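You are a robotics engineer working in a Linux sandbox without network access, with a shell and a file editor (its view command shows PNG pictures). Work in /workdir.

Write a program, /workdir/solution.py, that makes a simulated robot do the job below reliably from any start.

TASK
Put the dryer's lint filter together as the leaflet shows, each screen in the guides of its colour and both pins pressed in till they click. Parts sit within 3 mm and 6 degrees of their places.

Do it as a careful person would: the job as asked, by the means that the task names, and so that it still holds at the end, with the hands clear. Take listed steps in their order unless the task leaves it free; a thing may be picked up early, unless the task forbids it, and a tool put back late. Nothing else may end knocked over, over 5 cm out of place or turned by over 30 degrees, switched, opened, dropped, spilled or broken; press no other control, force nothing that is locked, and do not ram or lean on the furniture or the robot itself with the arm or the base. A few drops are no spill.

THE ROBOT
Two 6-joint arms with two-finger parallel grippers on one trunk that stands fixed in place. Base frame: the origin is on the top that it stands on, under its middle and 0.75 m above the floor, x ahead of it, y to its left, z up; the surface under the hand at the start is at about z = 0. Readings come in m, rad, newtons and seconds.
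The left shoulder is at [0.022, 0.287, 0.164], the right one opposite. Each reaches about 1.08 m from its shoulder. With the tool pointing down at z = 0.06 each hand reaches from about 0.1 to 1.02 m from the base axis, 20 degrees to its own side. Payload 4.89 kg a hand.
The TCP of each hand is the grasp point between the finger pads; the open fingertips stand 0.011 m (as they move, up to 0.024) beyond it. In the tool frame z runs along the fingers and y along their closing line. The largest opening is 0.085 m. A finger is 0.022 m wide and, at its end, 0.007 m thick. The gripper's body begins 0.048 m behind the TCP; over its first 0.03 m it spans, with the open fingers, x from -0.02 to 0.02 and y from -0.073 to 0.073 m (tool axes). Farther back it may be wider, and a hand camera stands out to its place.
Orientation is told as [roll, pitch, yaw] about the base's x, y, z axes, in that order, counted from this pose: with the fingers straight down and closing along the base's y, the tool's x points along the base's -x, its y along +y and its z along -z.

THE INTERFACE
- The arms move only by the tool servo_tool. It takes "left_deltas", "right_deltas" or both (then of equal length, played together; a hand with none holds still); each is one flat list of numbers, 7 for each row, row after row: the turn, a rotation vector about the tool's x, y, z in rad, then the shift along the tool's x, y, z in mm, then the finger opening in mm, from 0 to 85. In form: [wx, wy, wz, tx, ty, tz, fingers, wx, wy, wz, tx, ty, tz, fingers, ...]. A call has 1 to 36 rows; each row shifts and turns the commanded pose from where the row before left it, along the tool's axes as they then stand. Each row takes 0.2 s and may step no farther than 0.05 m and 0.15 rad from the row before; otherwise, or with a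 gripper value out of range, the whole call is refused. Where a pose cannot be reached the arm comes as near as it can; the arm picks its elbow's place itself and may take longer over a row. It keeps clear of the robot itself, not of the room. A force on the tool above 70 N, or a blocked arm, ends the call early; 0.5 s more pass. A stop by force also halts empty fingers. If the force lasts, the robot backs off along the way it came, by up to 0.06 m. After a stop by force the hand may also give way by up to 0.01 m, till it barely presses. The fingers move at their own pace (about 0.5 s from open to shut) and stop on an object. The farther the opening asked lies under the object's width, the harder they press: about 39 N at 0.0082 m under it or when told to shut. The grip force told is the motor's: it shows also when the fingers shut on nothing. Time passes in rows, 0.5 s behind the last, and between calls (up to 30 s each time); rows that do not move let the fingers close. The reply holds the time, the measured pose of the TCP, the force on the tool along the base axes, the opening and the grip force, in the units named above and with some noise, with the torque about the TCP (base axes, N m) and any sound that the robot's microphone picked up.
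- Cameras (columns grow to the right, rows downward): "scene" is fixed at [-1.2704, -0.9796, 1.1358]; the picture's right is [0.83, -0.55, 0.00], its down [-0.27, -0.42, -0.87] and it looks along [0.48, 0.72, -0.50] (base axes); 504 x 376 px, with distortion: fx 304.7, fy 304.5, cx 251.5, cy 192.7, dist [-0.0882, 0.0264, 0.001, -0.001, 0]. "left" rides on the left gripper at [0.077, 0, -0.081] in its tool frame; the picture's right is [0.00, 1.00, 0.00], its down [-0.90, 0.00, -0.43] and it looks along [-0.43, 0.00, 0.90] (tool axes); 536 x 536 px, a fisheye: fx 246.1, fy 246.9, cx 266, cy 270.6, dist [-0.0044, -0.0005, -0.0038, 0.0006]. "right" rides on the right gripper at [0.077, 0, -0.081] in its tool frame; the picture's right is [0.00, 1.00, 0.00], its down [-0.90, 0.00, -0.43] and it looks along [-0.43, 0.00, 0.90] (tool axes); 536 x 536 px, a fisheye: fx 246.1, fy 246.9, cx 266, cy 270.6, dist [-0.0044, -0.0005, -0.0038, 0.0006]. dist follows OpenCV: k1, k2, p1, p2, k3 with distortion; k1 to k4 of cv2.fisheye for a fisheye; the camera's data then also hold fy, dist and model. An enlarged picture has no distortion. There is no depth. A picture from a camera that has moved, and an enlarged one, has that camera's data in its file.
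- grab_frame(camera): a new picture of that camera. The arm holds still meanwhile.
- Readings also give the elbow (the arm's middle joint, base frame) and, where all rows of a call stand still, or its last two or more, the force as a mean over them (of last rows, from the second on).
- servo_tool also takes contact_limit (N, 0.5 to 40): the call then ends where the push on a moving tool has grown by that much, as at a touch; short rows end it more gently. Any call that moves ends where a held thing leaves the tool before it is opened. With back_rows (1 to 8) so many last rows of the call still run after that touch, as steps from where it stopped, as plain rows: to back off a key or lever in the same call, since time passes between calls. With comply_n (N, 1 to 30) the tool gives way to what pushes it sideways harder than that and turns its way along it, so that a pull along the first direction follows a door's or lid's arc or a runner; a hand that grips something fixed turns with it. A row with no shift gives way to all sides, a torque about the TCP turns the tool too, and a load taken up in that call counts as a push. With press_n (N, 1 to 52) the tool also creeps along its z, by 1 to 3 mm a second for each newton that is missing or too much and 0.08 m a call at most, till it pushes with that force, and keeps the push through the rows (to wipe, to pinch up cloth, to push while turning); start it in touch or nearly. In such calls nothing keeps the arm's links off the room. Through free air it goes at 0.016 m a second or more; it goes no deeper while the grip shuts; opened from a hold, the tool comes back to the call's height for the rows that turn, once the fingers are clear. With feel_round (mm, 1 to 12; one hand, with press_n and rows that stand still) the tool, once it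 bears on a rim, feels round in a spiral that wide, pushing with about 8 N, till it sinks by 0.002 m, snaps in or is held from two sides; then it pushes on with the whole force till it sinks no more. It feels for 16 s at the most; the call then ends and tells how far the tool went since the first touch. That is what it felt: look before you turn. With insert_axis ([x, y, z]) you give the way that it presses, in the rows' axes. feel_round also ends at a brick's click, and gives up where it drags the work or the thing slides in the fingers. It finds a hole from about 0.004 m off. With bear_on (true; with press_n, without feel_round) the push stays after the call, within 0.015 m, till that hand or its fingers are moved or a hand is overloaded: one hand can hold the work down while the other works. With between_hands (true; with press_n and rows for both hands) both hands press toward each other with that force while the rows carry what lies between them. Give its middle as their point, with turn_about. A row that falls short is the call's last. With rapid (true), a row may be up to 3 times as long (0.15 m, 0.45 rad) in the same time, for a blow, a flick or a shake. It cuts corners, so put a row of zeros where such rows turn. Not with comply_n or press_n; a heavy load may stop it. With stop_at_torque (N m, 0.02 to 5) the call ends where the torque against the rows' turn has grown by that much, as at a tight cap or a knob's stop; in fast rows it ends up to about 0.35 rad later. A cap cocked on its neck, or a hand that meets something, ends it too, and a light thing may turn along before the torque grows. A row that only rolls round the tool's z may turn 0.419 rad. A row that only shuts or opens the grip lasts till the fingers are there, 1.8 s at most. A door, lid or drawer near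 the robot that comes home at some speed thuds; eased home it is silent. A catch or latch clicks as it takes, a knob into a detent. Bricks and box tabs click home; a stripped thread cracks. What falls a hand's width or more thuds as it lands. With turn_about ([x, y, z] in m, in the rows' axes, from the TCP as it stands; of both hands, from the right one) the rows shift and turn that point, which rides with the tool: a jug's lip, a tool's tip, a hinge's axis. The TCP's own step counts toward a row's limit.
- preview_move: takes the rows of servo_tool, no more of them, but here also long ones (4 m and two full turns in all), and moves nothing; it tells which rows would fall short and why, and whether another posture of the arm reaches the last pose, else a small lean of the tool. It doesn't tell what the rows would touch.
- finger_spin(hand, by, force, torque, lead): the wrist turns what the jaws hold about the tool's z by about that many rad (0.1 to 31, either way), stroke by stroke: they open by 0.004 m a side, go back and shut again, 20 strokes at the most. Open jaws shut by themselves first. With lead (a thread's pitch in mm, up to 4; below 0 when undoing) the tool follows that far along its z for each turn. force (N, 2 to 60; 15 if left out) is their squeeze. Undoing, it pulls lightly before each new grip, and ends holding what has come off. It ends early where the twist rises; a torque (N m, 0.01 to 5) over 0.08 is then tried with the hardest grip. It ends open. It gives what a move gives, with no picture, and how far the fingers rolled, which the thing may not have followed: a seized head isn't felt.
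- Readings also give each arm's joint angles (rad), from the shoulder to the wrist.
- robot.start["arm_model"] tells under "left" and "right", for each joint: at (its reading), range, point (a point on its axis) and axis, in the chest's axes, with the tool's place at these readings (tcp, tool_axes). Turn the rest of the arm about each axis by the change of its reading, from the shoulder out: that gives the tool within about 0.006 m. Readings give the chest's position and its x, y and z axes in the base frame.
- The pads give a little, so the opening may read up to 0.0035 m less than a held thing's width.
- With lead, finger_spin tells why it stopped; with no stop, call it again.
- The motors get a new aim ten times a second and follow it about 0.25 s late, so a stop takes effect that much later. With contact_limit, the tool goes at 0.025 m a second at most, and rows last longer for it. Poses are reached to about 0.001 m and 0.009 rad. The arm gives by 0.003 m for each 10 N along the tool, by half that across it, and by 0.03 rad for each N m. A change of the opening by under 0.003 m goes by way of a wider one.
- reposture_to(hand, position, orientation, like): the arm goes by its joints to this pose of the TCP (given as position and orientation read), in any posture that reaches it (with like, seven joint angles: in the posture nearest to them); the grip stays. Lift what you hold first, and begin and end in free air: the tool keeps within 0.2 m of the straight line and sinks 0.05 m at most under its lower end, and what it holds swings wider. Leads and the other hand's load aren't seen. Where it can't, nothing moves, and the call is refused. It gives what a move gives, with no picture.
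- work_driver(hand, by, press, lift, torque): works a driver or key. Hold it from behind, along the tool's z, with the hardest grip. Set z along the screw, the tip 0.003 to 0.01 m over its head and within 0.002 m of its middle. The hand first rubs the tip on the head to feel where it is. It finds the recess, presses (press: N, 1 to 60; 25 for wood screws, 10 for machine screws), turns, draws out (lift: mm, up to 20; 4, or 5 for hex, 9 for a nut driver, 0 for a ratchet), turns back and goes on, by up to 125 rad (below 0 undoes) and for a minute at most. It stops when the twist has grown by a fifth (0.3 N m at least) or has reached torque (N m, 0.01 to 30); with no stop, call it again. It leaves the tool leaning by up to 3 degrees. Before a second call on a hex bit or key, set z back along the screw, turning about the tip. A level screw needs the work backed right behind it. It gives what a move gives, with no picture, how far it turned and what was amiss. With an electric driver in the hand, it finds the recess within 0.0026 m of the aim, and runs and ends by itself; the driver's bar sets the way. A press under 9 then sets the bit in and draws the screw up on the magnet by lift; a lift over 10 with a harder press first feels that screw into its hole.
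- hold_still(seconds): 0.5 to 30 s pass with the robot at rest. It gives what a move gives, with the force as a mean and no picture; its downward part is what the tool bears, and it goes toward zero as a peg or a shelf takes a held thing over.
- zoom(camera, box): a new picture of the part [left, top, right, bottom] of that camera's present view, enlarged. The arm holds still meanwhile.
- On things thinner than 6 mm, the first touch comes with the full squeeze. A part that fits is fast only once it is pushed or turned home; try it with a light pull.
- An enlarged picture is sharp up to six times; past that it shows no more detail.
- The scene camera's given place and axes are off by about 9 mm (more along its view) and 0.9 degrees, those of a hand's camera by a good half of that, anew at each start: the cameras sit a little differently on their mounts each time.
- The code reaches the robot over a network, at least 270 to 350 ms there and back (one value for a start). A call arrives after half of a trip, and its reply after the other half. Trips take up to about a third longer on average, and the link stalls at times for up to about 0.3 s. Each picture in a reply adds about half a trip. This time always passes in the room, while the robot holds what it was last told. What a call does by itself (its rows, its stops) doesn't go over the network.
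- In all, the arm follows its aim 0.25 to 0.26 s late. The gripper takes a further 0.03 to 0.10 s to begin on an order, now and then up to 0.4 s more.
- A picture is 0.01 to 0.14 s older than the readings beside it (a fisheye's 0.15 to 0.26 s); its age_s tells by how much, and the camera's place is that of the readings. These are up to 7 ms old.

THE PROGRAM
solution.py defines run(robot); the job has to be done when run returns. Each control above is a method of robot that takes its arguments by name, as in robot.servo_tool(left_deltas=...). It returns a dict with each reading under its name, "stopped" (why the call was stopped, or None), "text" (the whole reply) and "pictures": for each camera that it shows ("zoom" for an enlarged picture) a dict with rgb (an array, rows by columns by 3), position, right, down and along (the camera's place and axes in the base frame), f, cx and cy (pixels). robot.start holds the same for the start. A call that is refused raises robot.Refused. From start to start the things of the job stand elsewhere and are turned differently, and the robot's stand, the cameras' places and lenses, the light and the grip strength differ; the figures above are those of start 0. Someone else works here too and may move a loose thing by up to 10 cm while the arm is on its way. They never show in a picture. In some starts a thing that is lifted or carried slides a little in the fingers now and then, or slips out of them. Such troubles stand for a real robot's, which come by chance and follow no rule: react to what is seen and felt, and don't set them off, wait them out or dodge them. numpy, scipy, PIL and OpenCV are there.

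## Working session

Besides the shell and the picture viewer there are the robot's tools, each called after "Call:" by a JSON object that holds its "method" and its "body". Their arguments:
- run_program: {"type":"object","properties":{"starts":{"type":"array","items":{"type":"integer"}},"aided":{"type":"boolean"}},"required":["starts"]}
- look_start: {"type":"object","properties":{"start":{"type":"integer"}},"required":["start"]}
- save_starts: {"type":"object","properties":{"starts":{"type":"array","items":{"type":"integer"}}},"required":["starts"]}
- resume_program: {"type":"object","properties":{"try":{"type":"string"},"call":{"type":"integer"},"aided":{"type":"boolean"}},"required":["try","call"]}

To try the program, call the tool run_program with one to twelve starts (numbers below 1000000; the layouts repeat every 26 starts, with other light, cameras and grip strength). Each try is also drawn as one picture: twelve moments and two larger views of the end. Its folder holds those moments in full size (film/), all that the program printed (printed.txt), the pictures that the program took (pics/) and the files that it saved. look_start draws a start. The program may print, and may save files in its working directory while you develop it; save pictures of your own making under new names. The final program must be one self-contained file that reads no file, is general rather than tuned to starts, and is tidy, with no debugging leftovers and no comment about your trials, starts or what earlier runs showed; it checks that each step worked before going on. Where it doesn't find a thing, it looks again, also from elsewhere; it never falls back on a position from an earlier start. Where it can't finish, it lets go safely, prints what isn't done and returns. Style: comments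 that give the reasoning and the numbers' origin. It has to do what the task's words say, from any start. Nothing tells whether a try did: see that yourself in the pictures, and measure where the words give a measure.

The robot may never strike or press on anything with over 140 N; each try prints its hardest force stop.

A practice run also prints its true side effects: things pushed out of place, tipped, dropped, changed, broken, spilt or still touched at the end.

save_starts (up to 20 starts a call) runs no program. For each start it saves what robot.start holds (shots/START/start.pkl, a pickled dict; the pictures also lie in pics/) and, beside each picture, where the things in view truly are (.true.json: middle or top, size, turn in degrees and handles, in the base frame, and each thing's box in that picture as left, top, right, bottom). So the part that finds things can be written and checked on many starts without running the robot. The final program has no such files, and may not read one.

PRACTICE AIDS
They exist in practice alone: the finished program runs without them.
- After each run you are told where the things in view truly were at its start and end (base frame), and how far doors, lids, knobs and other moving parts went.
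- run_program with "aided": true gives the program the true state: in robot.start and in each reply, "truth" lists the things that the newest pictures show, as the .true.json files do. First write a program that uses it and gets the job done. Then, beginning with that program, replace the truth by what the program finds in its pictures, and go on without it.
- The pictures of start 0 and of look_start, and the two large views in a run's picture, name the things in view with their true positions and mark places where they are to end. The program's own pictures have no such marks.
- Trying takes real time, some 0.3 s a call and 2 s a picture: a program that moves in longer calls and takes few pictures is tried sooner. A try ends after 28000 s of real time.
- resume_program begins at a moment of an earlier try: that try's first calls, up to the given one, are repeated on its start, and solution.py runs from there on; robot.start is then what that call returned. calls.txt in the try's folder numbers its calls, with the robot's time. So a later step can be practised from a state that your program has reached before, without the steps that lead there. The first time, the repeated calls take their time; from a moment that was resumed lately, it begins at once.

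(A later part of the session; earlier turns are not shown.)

```bash
cd /workdir; cat src/f_job.py src/z_debug.py; cat build.sh ed.py
```

```text
# ---------------------------------------------------------------- the job

# Setbacks in a row before a part is given up: enough to look twice from each set of places.
MAX_SETBACKS = 8


class Job:
    """Fits the parts one after the other with one hand, and checks each."""

    def __init__(self, robot):
        self.arm = Arm(robot, "right")
        self.scene = Scene(robot, self.arm)
        # Poses at which taking didn't work, so that the next try is another.
        self.failed = []
        # Of the held part: its grasp, the hand's pose when it was taken, and how it sat in the hand then.
        self.grasp = self.origin = self.gripped = None

    # ---- choosing how to hold

    def hand_cost(self, tool, openings, part):
        """How awkward a pose of the hand is; infinite if it is out of reach or touches anything but part."""
        lean = np.arccos(np.clip(-tool[2, 2], -1, 1))
        solved = self.arm.solve(tool) if lean < np.radians(68) else None
        if solved is None:
            return np.inf
        joints, wrist = solved
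        fingers = carry(tool, np.vstack([gripper(opening).edges[:, :3] for opening in openings]))
        bulk = np.vstack([carry(tool, BULK), (wrist[:, None] + JOINT).reshape(-1, 3)])
        tight = self.scene.clearance(fingers, part)
        roomy = min(self.scene.clearance(bulk, part), bulk[:, 2].min() - BOARD)
        if tight < 0.4 * MM or fingers[:, 2].min() < -0.5 * MM or roomy < 5 * MM:
            return np.inf
        return (1.5 * lean + max(0, 1 - tight / 0.008) + 2 * max(0, 1 - roomy / 0.035) + self.scene.risk(bulk)
                + 2 * max(0, abs(joints[6]) - 2.5))

    def placings(self, part, in_hand, opening):
        """Ways to seat a part held so: (cost, spin, height over the seat at which to let go), best first."""
        ways = []
        for spin in part.spins:
            drops = np.arange(0, part.fall + 1e-6, 2 * MM)
            tools = [self.scene.seat(part) @ spin @ part.over(drop) @ inv(in_hand) for drop in drops]
            if self.arm.solve(tools[0]) is not None and self.arm.solve(shifted(tools[0], EZ * 0.09)) is not None:
                for drop, tool in zip(drops, tools):
                    cost = self.hand_cost(tool, [opening], part)
                    if cost < np.inf:
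                        ways.append((cost + drop / 0.01, spin, drop))
                        break
        return sorted(ways, key=lambda way: way[0])

    def plan(self, part, frame):
        """The best grasp by which a part at frame can be both taken and seated, with the hand's pose; or None."""
        ways = []
        for grasp in part.grasps:
            picks = []
            for twin in part.twins:
                tool = frame @ twin @ grasp.tool
                tried = sum(apart(tool, old) < 0.015 and askew(tool, old) < 0.5 for old in self.failed)
                cost = self.hand_cost(tool, [grasp.wide, grasp.width], part) + 2 * tried
                if grasp.halfway and cost < np.inf:
                    cost += self.hand_cost(frame @ twin @ PIN_LAID @ grasp.tool, [grasp.loose], part)
                if cost < np.inf:
                    picks.append((grasp.cost + cost + 0.15 * askew(self.arm.tool, tool), tool))
            if picks:
                placings = [(0,)] if grasp.halfway else self.placings(part, inv(grasp.tool), grasp.loose)
                ways += [(cost + placing[0], grasp, tool) for placing in placings[:1] for cost, tool in picks]
        for cost, grasp, tool in sorted(ways, key=lambda way: way[0])[:40]:
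            if self.scene.route(tool):
                dbg("plan", cost, grasp.width, tool, len(ways))  # DBG
                return grasp, tool
        return None

    # ---- taking

    def measure(self, part, hover):
        """Fit the part's pose to two close views: from hover, and 80 mm short of it for depth."""
        scene = self.scene
        inward = unit(np.array([LANE, scene.housing[1, 3], hover[2, 3]]) - hover[:3, 3])
        short = [shifted(hover, 0.08 * turn(EZ * angle) @ inward + 0.02 * EZ) for angle in (0, 1, -1, 2, -2)]
        views = []
        for goals in (short, [hover]):
            scene.travel(*goals)
            views.append(scene.close_up(carry(part.frame, part.shape.corners), 0.02))
        guesses = [part.frame]
        if part.shape.colour in COLOURS:
            guesses += settle(views, part.shape, carry(part.frame, 0.3 * part.shape.corners))
        frame, merit = best_fit(views, part.shape, guesses, scene.things(part))
        # The last view alone must agree too, or the part was moved between the two.
        fresh = frame is not None and refine(views[1:], part.shape, frame, LOOSE, [0.8], scene.things(part))[1]
        dbg("inspect", part.name, frame, merit, fresh)  # DBG
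        if min(merit, fresh) < 0.45 or scene.taken(part, frame):
            part.frame = None
            raise Trouble(f"the {part.name} isn't where it was")
        part.frame = rested(part.shape, frame)

    def inspect(self, part):
        """Hover over the part and measure it. Gives the grasp and the hand's pose for it."""
        # From afar a small part's slant is unsure: if no grasp fits, hover as over one that stands upright.
        standing = pose([*part.frame[:2, 3], part.shape.extent[2] + BOARD])
        way = self.plan(part, part.frame) or self.plan(part, standing)
        for _ in range(3):
            if way is None:
                break
            hover = self.scene.lift(way[1])
            self.measure(part, hover)
            way = self.plan(part, part.frame)
            if way and apart(hover, self.scene.lift(way[1])) < 0.02 and askew(hover, way[1]) < 0.3:
                break
        if way is None:
            part.frame = None
            raise Trouble(f"no way to take the {part.name}")
        return way

    def take(self, part):
        arm, scene = self.arm, self.scene
        grasp, tool = self.inspect(part)
        # The fingers come down in the plane of their pads, which isn't plumb if the part leans.
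        up = unit(EZ - tool[:3, 1] * tool[2, 1])
        above = shifted(tool, up * 0.03)
        arm.asked = grasp.wide
        scene.travel(scene.lift(above))
        if arm.feel([above, shifted(tool, up * 0.01)], 0.005) or arm.feel([tool], 0.002):
            # Closing makes the fingers longer, so they first come off what they have touched.
            arm.shift(up * (tip_reach(grasp.width) - tip_reach(grasp.wide)))
        if apart(arm.tool, tool) > grasp.spare + MM:
            self.failed.append(tool)
            raise Trouble(f"something is in the way at the {part.name}")
        # Slowly up to the part, which may stand on a narrow foot, then with the full squeeze.
        arm.grip(max(0, grasp.width - 9 * MM), 3 * MM)
        dbg("gripped", arm.opening, gap(tool, arm.measured()) * 1e3)  # DBG
        if not self.holds(grasp):
            self.failed.append(tool)
            arm.grip(max(grasp.wide, min(arm.opening + 0.01, MAX_OPENING)))
            raise Trouble(f"the fingers missed the {part.name}")
        scene.held, scene.in_hand = part, inv(arm.tool) @ tool @ inv(grasp.tool)
        self.grasp, self.origin, self.gripped = grasp, arm.tool, scene.in_hand
        arm.shift(EZ * 0.03, 0.008, rest=0)

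    def holds(self, grasp):
        """The pads give by up to 3.5 mm; on nothing they close to within a millimetre of what is asked."""
        return max(grasp.width - 4.5 * MM, self.arm.asked + 0.8 * MM) < self.arm.opening < grasp.width + 3 * MM

    # ---- seating

    def check_hold(self):
        """See how the part sits in the fingers now; its weight may have drawn it down between the pads."""
        scene, part = self.scene, self.scene.held
        if not self.holds(self.grasp):
            raise Trouble(f"the {part.name} slipped out of the fingers")
        view = scene.close_up(carry(self.arm.tool @ scene.in_hand, part.shape.corners))
        level = unit(np.cross(view.tool[:3, 1], EZ))
        pads = pose(carry(view.tool, EZ * 0.015), np.c_[level, np.cross(EZ, level), EZ])
        # A part that was stood up on the way may have slid in what is now a level direction.
        turned = self.origin[2, :3] @ view.tool[2, :3] < 0.9
        slack = (0.005 if turned else 0.0007, 0.001, 0.005, 0.05 if part.shape is SEAL else 0.01,
                 0.1 if turned else 0.01, 0.01)
        slides = [np.zeros(3), -EZ] + ([level, -level] if turned else [])
        fits = [refine([view], part.shape, shifted(view.tool @ self.gripped, slide * 6 * MM), slack,
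                       (4, 3, 2, 1.2, 0.8, 0.6), scene.things(), pads) for slide in slides]
        frame, agree = max(fits, key=lambda fit: fit[1] + 0.05 * (fit is fits[0]))
        dbg("hold", gap(self.gripped, inv(view.tool) @ frame) * 1e3, [fit[1] for fit in fits], self.arm.opening, dbg_held(frame, part))  # DBG
        scene.in_hand = inv(view.tool) @ frame
        # Unless it has slid, each fit starts from the grip again, so that their errors don't add up.
        if apart(scene.in_hand, self.gripped) > 2.5 * MM:
            self.gripped = scene.in_hand

    def goal(self, spin, height):
        """The hand's pose with the held part at height over its seat."""
        part = self.scene.held
        return self.scene.seat(part) @ spin @ part.over(height) @ inv(self.scene.in_hand)

    def sees_housing(self):
        return self.scene.follow_housing(self.scene.close_up(carry(self.scene.housing, HOUSING.corners), 0.005))

    def detour(self, tool):
        """A cost for stopping at a pose on the way with the held part."""
        points = carry(tool @ self.scene.in_hand, self.scene.held.shape.edges[:, :3])
        return apart(tool, self.origin) + self.scene.risk(points) + 10 * (self.scene.clearance(points) < 0.012)

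    def bring(self, part):
        """Carry the part over its seat, following the housing if it was moved. Gives the spin and the drop."""
        scene = self.scene
        for _ in range(3):
            ways = (way for way in self.placings(part, scene.in_hand, self.grasp.loose)
                    if scene.route(self.goal(*way[1:])))
            _, spin, drop = next(ways, (None,) * 3)
            if spin is None:
                break
            hover = scene.lift(self.goal(spin, part.depth))
            lookouts = [hover]
            if part.shape is COVER:
                # The cover hides what is under it, so the last look is from beside the housing.
                lookouts = sorted((hover @ pose(step) for step in (0.12 * EY, -0.12 * EY, -0.09 * EX)), key=self.detour)
            scene.travel(*lookouts)
            self.check_hold()
            if self.sees_housing():
                if part.shape is COVER:
                    scene.travel(scene.lift(self.goal(spin, part.depth)))
                return spin, drop
            scene.find_housing()
        raise Trouble(f"the {part.name} can't be brought to its place")

    def lower(self, part):
        """Feel the part down into its seat. Where it meets an edge, try beside it, and then look again."""
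        arm = self.arm
        # The parts have 0.7 to 1 mm of play each way, so steps of 0.9 mm miss no opening.
        cross = [(1, 0), (-1, 0), (0, 1), (0, -1)]
        wider = [(1, 1), (-1, 1), (-1, -1), (1, -1), (2, 0), (-2, 0), (3.5, 0), (-3.5, 0)]
        for pattern in ([], cross, cross + wider):
            spin, drop = self.bring(part)
            if arm.feel([self.goal(spin, part.depth + 10 * MM)], 0.005):
                arm.shift(EZ * 6 * MM)
            self.check_hold()
            if part.shape is not COVER and not self.sees_housing():
                continue
            across, mouth = unit(arm.tool[:3, 1] * [1, 1, 0]), part.depth
            for beside in 0.9 * MM * np.array([(0, 0), *pattern]):
                aside = beside[0] * np.cross(EZ, across) + beside[1] * across
                heights = [*(mouth + np.array([6, 3.5, 1.5]) * MM), max(drop, part.depth - 4 * MM), drop]
                way = [shifted(self.goal(spin, height), aside) for height in heights]
                # A stop comes 0.25 s late, so the mouth is passed at 6 mm a second: 1.5 mm or 5 N too far.
                if not arm.feel(way[:4], 0.0012, 1.5 * TOUCH):
                    arm.feel(way[4:], 0.0025, 1.5 * TOUCH)
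                left = arm.tool[2, 3] - way[-1][2, 3] + drop
                dbg("lowered", left * 1e3, drop, beside * 1e3, gap(arm.tool, way[-1]) * 1e3)  # DBG
                if left < part.fall + MM:
                    return
                if not self.holds(self.grasp):
                    break
                mouth = max(part.depth, left)
        raise Trouble(f"the {part.name} doesn't go in")

    def let_go(self):
        part = self.scene.held
        part.frame = self.arm.tool @ self.scene.in_hand
        self.arm.grip(self.grasp.loose, 4 * MM)
        self.scene.held = None
        self.arm.move([shifted(self.arm.tool, EZ * 0.03)], 0.008, rest=0)
        self.rise()

    def set_down(self, tool):
        """Put the held part down with the hand at this pose; or right below, if the hand can't get there."""
        with contextlib.suppress(Trouble):
            self.scene.travel(self.scene.lift(tool))
        self.arm.feel([at_height(self.arm.tool, tool[2, 3])], 0.003)
        self.let_go()

    def rise(self):
        """Straight up to the travelling height, and only there open wide."""
        self.arm.move([self.scene.lift(self.arm.tool)], 0.02, rest=0 if self.arm.asked < MAX_OPENING else 1)
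        if self.arm.asked < MAX_OPENING:
            self.arm.grip(MAX_OPENING)

    def press(self, part, force):
        """Push on top of a part with the shut fingertips. True if it then is as high as a seated one."""
        arm, scene = self.arm, self.scene
        top = part.seat[2, 3] + part.shape.extent[2] + tip_reach(0)
        arm.asked = 0.0
        scene.travel(*map(scene.lift, scene.upright(part.seat[0, 3], z=top + part.depth)))
        if not arm.feel([at_height(arm.tool, top + 6 * MM)], 0.004):
            if not arm.feel([at_height(arm.tool, top - 4 * MM)], 0.0012):
                self.rise()
                return False
        arm.move([arm.tool], rest=10, press_n=force)
        high = arm.tool[2, 3] - top
        dbg("pressed", high * 1e3, arm.read("wrist_force"))  # DBG
        self.rise()
        return abs(high) < 2 * MM

    def nudge(self, seal):
        """A seal that hangs on the rim stands out on its low side: push it back from there, so that it drops."""
        arm, scene = self.arm, self.scene
        local = inv(scene.housing) @ seal.frame
        sag = local[:2, 2] * np.sign(local[2, 2]) * SEAL.extent[:2]
        axis = int(np.abs(sag).argmax())
        out = np.eye(3)[axis] * np.sign(sag[axis])
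        # The fingers' side, 11 mm from their middle, pushes just over the ledge and beside the pin's boss.
        end = out * (SEAL.extent[axis] + 10.5 * MM) + np.cross(EZ, out) * 0.03 + EZ * (0.0415 + tip_reach(0))
        run_up = out * (abs(local[axis, 3]) + 8 * MM)
        arm.asked = 0.0
        scene.travel(*map(scene.lift, scene.upright(*(end + run_up), across=axis == 1)))
        if not arm.feel([at_height(arm.tool, end[2])], 0.004):
            arm.feel([shifted(arm.tool, scene.housing[:3, :3] @ -run_up)], 0.002)
        self.rise()

    def seated(self, part):
        """Look whether the part sits in its place, well within the task's 3 mm and 6 degrees."""
        scene = self.scene
        along = part.seat[0, 3]
        # Seen from straight above, an upright plate would show little of its height.
        lookout = 0 if part.shape in (SEAL, COVER) else along - np.copysign(0.02, along)
        for _ in range(2):
            scene.travel(*map(scene.lift, scene.upright(lookout, z=0.15) + scene.upright(lookout, 0, 0.15, False)))
            if part.shape is COVER or self.sees_housing():
                break
            scene.find_housing()
        seat = scene.seat(part)
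        view = scene.close_up(carry(seat, part.shape.corners))
        guesses = [pose(EZ * z) for z in np.arange(0, part.depth + 0.003, 0.006)]
        if part.shape in (SEAL, COVER):
            # They may hang with any one side on the rim, which stands 12 and 6 mm over their seats.
            high = 0.006 if part.shape is SEAL else 0.003
            guesses += [pose(EZ * high, turn(side * high * axis))
                        for side in (-1, 1) for axis in (EX / 0.049, EY / 0.089)]
        slack = (0.002, 0.002, 0.003, 0.03, 0.03, 0.03)
        fits = [refine([view], part.shape, seat @ guess, slack, others=scene.things(part)) for guess in guesses]
        frame, agree = max(fits, key=lambda fit: fit[1] + 0.02 * (fit is fits[0]))
        error = part.error(frame, seat)
        dbg("seated", part.name, error * 1e3, agree, [fit[1] for fit in fits])  # DBG
        part.frame = frame if agree > 0.5 else None
        return agree > 0.5 and np.linalg.norm(error[:3]) < 2.3 * MM and np.linalg.norm(error[3:5]) < np.radians(3)

    def secure(self, part):
        """Check a part that was let go at its place, and help it home if it needs that."""
        if part.shape is PIN:
            clicked = re.search("heard.*(snap|click)", self.arm.heard)
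            home = (self.seated(part) and clicked) or self.press(part, 35)
        elif part.shape is SEAL:
            home = self.seated(part)
            for _ in range(3):
                if not home and part.frame is not None:
                    self.nudge(part)
                    home = self.seated(part)
        else:
            home = self.seated(part) or (part.shape is not COVER and self.press(part, 6))
        dbg_truth(self)  # DBG
        if not home:
            raise Trouble(f"the {part.name} doesn't sit in its place")
        part.frame, part.placed = self.scene.seat(part), True

    # ---- the whole

    def entered(self, part):
        """Whether a loose part stands in the mouth of its seat, as after a slip on the way in."""
        error = part.error(part.frame, self.scene.seat(part))
        play, lean = (0.012, 0.25) if part.shape is SEAL else (0.003, 0.1)
        return np.linalg.norm(error[:2]) < play and np.linalg.norm(error[3:5]) < lean and -error[2] < 0.7 * part.depth

    def fit(self, part):
        arm, scene = self.arm, self.scene
        if scene.housing is None:
            scene.begin()
        if part.frame is None:
            scene.survey()
            if part.frame is None:
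                raise Trouble(f"the {part.name} wasn't found")
            if self.entered(part):
                return self.secure(part)
        self.take(part)
        if self.grasp.halfway:
            self.set_down(self.origin @ scene.in_hand @ PIN_LAID @ inv(scene.in_hand))
            raise Trouble("the pin stood on its head and was laid on its side")
        arm.heard = ""
        self.lower(part)
        if part.shape is PIN:
            # The catch gives at about 10 N.
            arm.move([arm.tool], rest=8, press_n=22, insert_axis=[float(x) for x in -arm.tool[2, :3]])
            dbg("pushed", arm.measured() @ scene.in_hand, arm.read("wrist_force"))  # DBG
        self.let_go()
        return self.secure(part)

    def recover(self):
        """After trouble: put back what is still held, and bring the hand up."""
        scene = self.scene
        if scene.held and self.holds(self.grasp):
            self.set_down(self.origin)
        elif scene.held:
            scene.held.frame, scene.held = None, None
        self.rise()

    def work(self):
        """Gives the parts that aren't in. A later part would shut an earlier one out, so none is skipped."""
        waiting, setbacks = list(self.scene.parts), 0
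        while waiting and setbacks < MAX_SETBACKS:
            try:
                self.fit(waiting[0])
                waiting, setbacks = waiting[1:], 0
            except (Trouble, self.arm.robot.Refused) as trouble:
                print(f"{trouble}; looking again")
                setbacks += 1
                self.recover()
        self.arm.move([at_height(self.arm.tool, max(self.arm.tool[2, 3], 0.22))])
        return waiting


def run(robot):
    dbg_start(robot)  # DBG
    job = Job(robot)
    if Arm(robot, "left").park():
        print("the left arm was stopped on its way aside")
    missing = [part.name for part in job.work()]
    print(f"not fitted: {', '.join(missing)}" if missing else "the filter is together")


import pickle, time, traceback, builtins
np.set_printoptions(precision=2, suppress=True, linewidth=220)
_D = dict(views=[], t=0, log=None, n=0)
def _f(x):
    if isinstance(x, np.ndarray) and x.shape == (4, 4):
        return '<%s|%s>' % (' '.join('%.1f' % v for v in x[:3, 3] * 1e3), ' '.join('%.1f' % v for v in Rotation.from_matrix(x[:3, :3]).as_euler('xyz', True)))
    if isinstance(x, np.ndarray): return '[' + ' '.join('%.2f' % v if abs(v) < 10 else '%.0f' % v for v in x.ravel()) + ']'
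    if isinstance(x, (list, tuple)): return '(' + ' '.join(_f(v) for v in x) + ')'
    if isinstance(x, (float, np.floating)): return '%.3g' % x
    return str(x)
def dbg(*a):
    _D['log'].write('%5.1f v%d c%d ' % (_D['t'], len(_D['views']) - 1, _D['n']) + ' '.join(_f(x) for x in a) + '\n'); _D['log'].flush()
def print(*a):
    dbg('PRINT', *a)
    if a != _D.get('last'): builtins.print(*a)
    _D['last'] = a
def dbg_start(robot): pass
def dbg_view(view):
    if len(_D['views']) > 6: _D['views'][-6]._layers = {}; _D['views'][-6]._nearest = {}
    view.fits = {}; view.truth = _D.get('truth'); view.call = _D['n']; view.op = _D.get('op'); _D['views'].append(view)
_move = Arm.move; _sinit = Scene.__init__; _D['path'] = []
def _mv(self, poses, *a, **k):
    sc = _D.get('scene'); start = self.tool; held = (_name(sc.held.shape), sc.in_hand) if sc and sc.held and self.side == 'right' else None
    out = _move(self, poses, *a, **k)
    _D['path'].append((_D['t'], self.side, [start, *(poses if not out else [self.tool])], self.asked, held)); return out
def _si(self, *a): _sinit(self, *a); _D['scene'] = self
Arm.move = _mv; Scene.__init__ = _si
_known = ('head pan', 'time_s', 'left_', 'right_', 'chest', 'right joints', 'left joints', 'stops so', 'hardest')
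def dbg_reply(arm):
    r = arm.reply; _D['t'] = r['time_s']; _D['op'] = arm.opening
    extra = [l for l in r['text'].split('\n') if not l.startswith(_known)]
    if extra or r['stopped']: dbg('  reply', ' / '.join(extra)[:330], arm.measured(), arm.read('wrist_force'), arm.read('moment'))
def dbg_truth(job):
    t = _D.get('truth')
    if not t: return
    h = [x for x in t if x['name'] == 'filter housing']
    if not h: return
    H = pose(np.array(h[0]['centre']) * [1, 1, 0], turn(EZ * np.radians(h[0]['yaw'])))
    dbg('  truth', H, job.scene.housing, *[(x['name'].replace('filter ', '')[:5], carry(inv(H), np.array(x['centre'])) * 1e3, x.get('tilt')) for x in t if x is not h[0] and np.linalg.norm((np.array(x['centre']) - H[:3, 3])[:2]) < .112])
def dbg_held(frame, part):
    t = [x for x in _D.get('truth') or [] if part.name.split()[0] in x['name']]
    if not t: return ''
    c = carry(frame, EZ * .0235 * (part.shape is COVER))
    x = min(t, key=lambda x: np.linalg.norm(np.array(x['centre']) - c))
    return 'T', (np.array(x['centre']) - c) * 1e3, x.get('tilt')
_refine = refine
def refine(views, shape, frame, slack, reaches=(3, 2, 1.2, 0.8, 0.8), others=(), pivot=None):
    out = _refine(views, shape, frame, slack, reaches, others, pivot)
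    for v in views:
        if hasattr(v, 'fits') and out[1] >= v.fits.get(shape, (0, -1))[1]: v.fits[shape] = (out[0], out[1], others, frame)
    return out
class _Robot:
    def __init__(self, r): self.r = r; self.start = r.start; self.Refused = r.Refused
    def __getattr__(self, name):
        def call(**k):
            _D['n'] += 1
            out = getattr(self.r, name)(**k)
            if out.get('truth') and out.get('pictures'): _D['truth'] = out['truth']
            if name == 'preview_move' and 'fall short' in out['text']: dbg('  preview', out['text'][:200].replace('\n', ' '))
            return out
        return call
_run = run
def _name(sh): return {id(HOUSING): 'housing', id(COVER): 'cover', id(CLOSED): 'closed'}.get(id(sh), sh.colour)
def run(robot):
    _D['log'] = open('log.txt', 'w'); t0 = time.time()
    try: _run(_Robot(robot))
    except Exception:
        dbg(traceback.format_exc()); raise
    finally:
        dbg('real', time.time() - t0, 'cpu', time.process_time())
        pickle.dump((_D['path'], {k: v for k, v in robot.start.items() if k != 'pictures'}), open('path.pkl', 'wb'))
        pickle.dump([dict(picture={**v.picture, 'rgb': cv2.imencode('.png', np.asarray(v.picture['rgb'], 'u1'))[1]}, mount=v.mount, op=v.op, truth=v.truth, call=v.call,
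                          fits={_name(s): (f[0], f[1], [(_name(a), b) for a, b in f[2]], f[3]) for s, f in v.fits.items()}) for v in _D['views']], open('views.pkl', 'wb'))
#!/bin/bash
cd /workdir
if [ "$1" = final ]; then cat src/{a_geom,b_parts,c_view,d_arm,e_scene,f_job}.py | grep -v '# DBG$' > solution.py
else cat src/{a_geom,b_parts,c_view,d_arm,e_scene,f_job,z_debug}.py > solution.py; fi
python3 -c "exec(open('/workdir/solution.py').read())" && wc -l solution.py
def sub(path, old, new, count=1):
    p='/workdir/src/'+path+'.py'; s=open(p).read()
    assert s.count(old)>=1, ('missing', path, old[:70])
    assert count!=1 or s.count(old)==1, ('ambiguous', path, old[:70])
    open(p,'w').write(s.replace(old,new))
def between(path, start, end, new):
    p='/workdir/src/'+path+'.py'; s=open(p).read()
    assert s.count(start)==1, ('start', s.count(start), start)
    i=s.index(start); j=s.index(end,i+1) if end else len(s)
    open(p,'w').write(s[:i]+new+s[j:])
```

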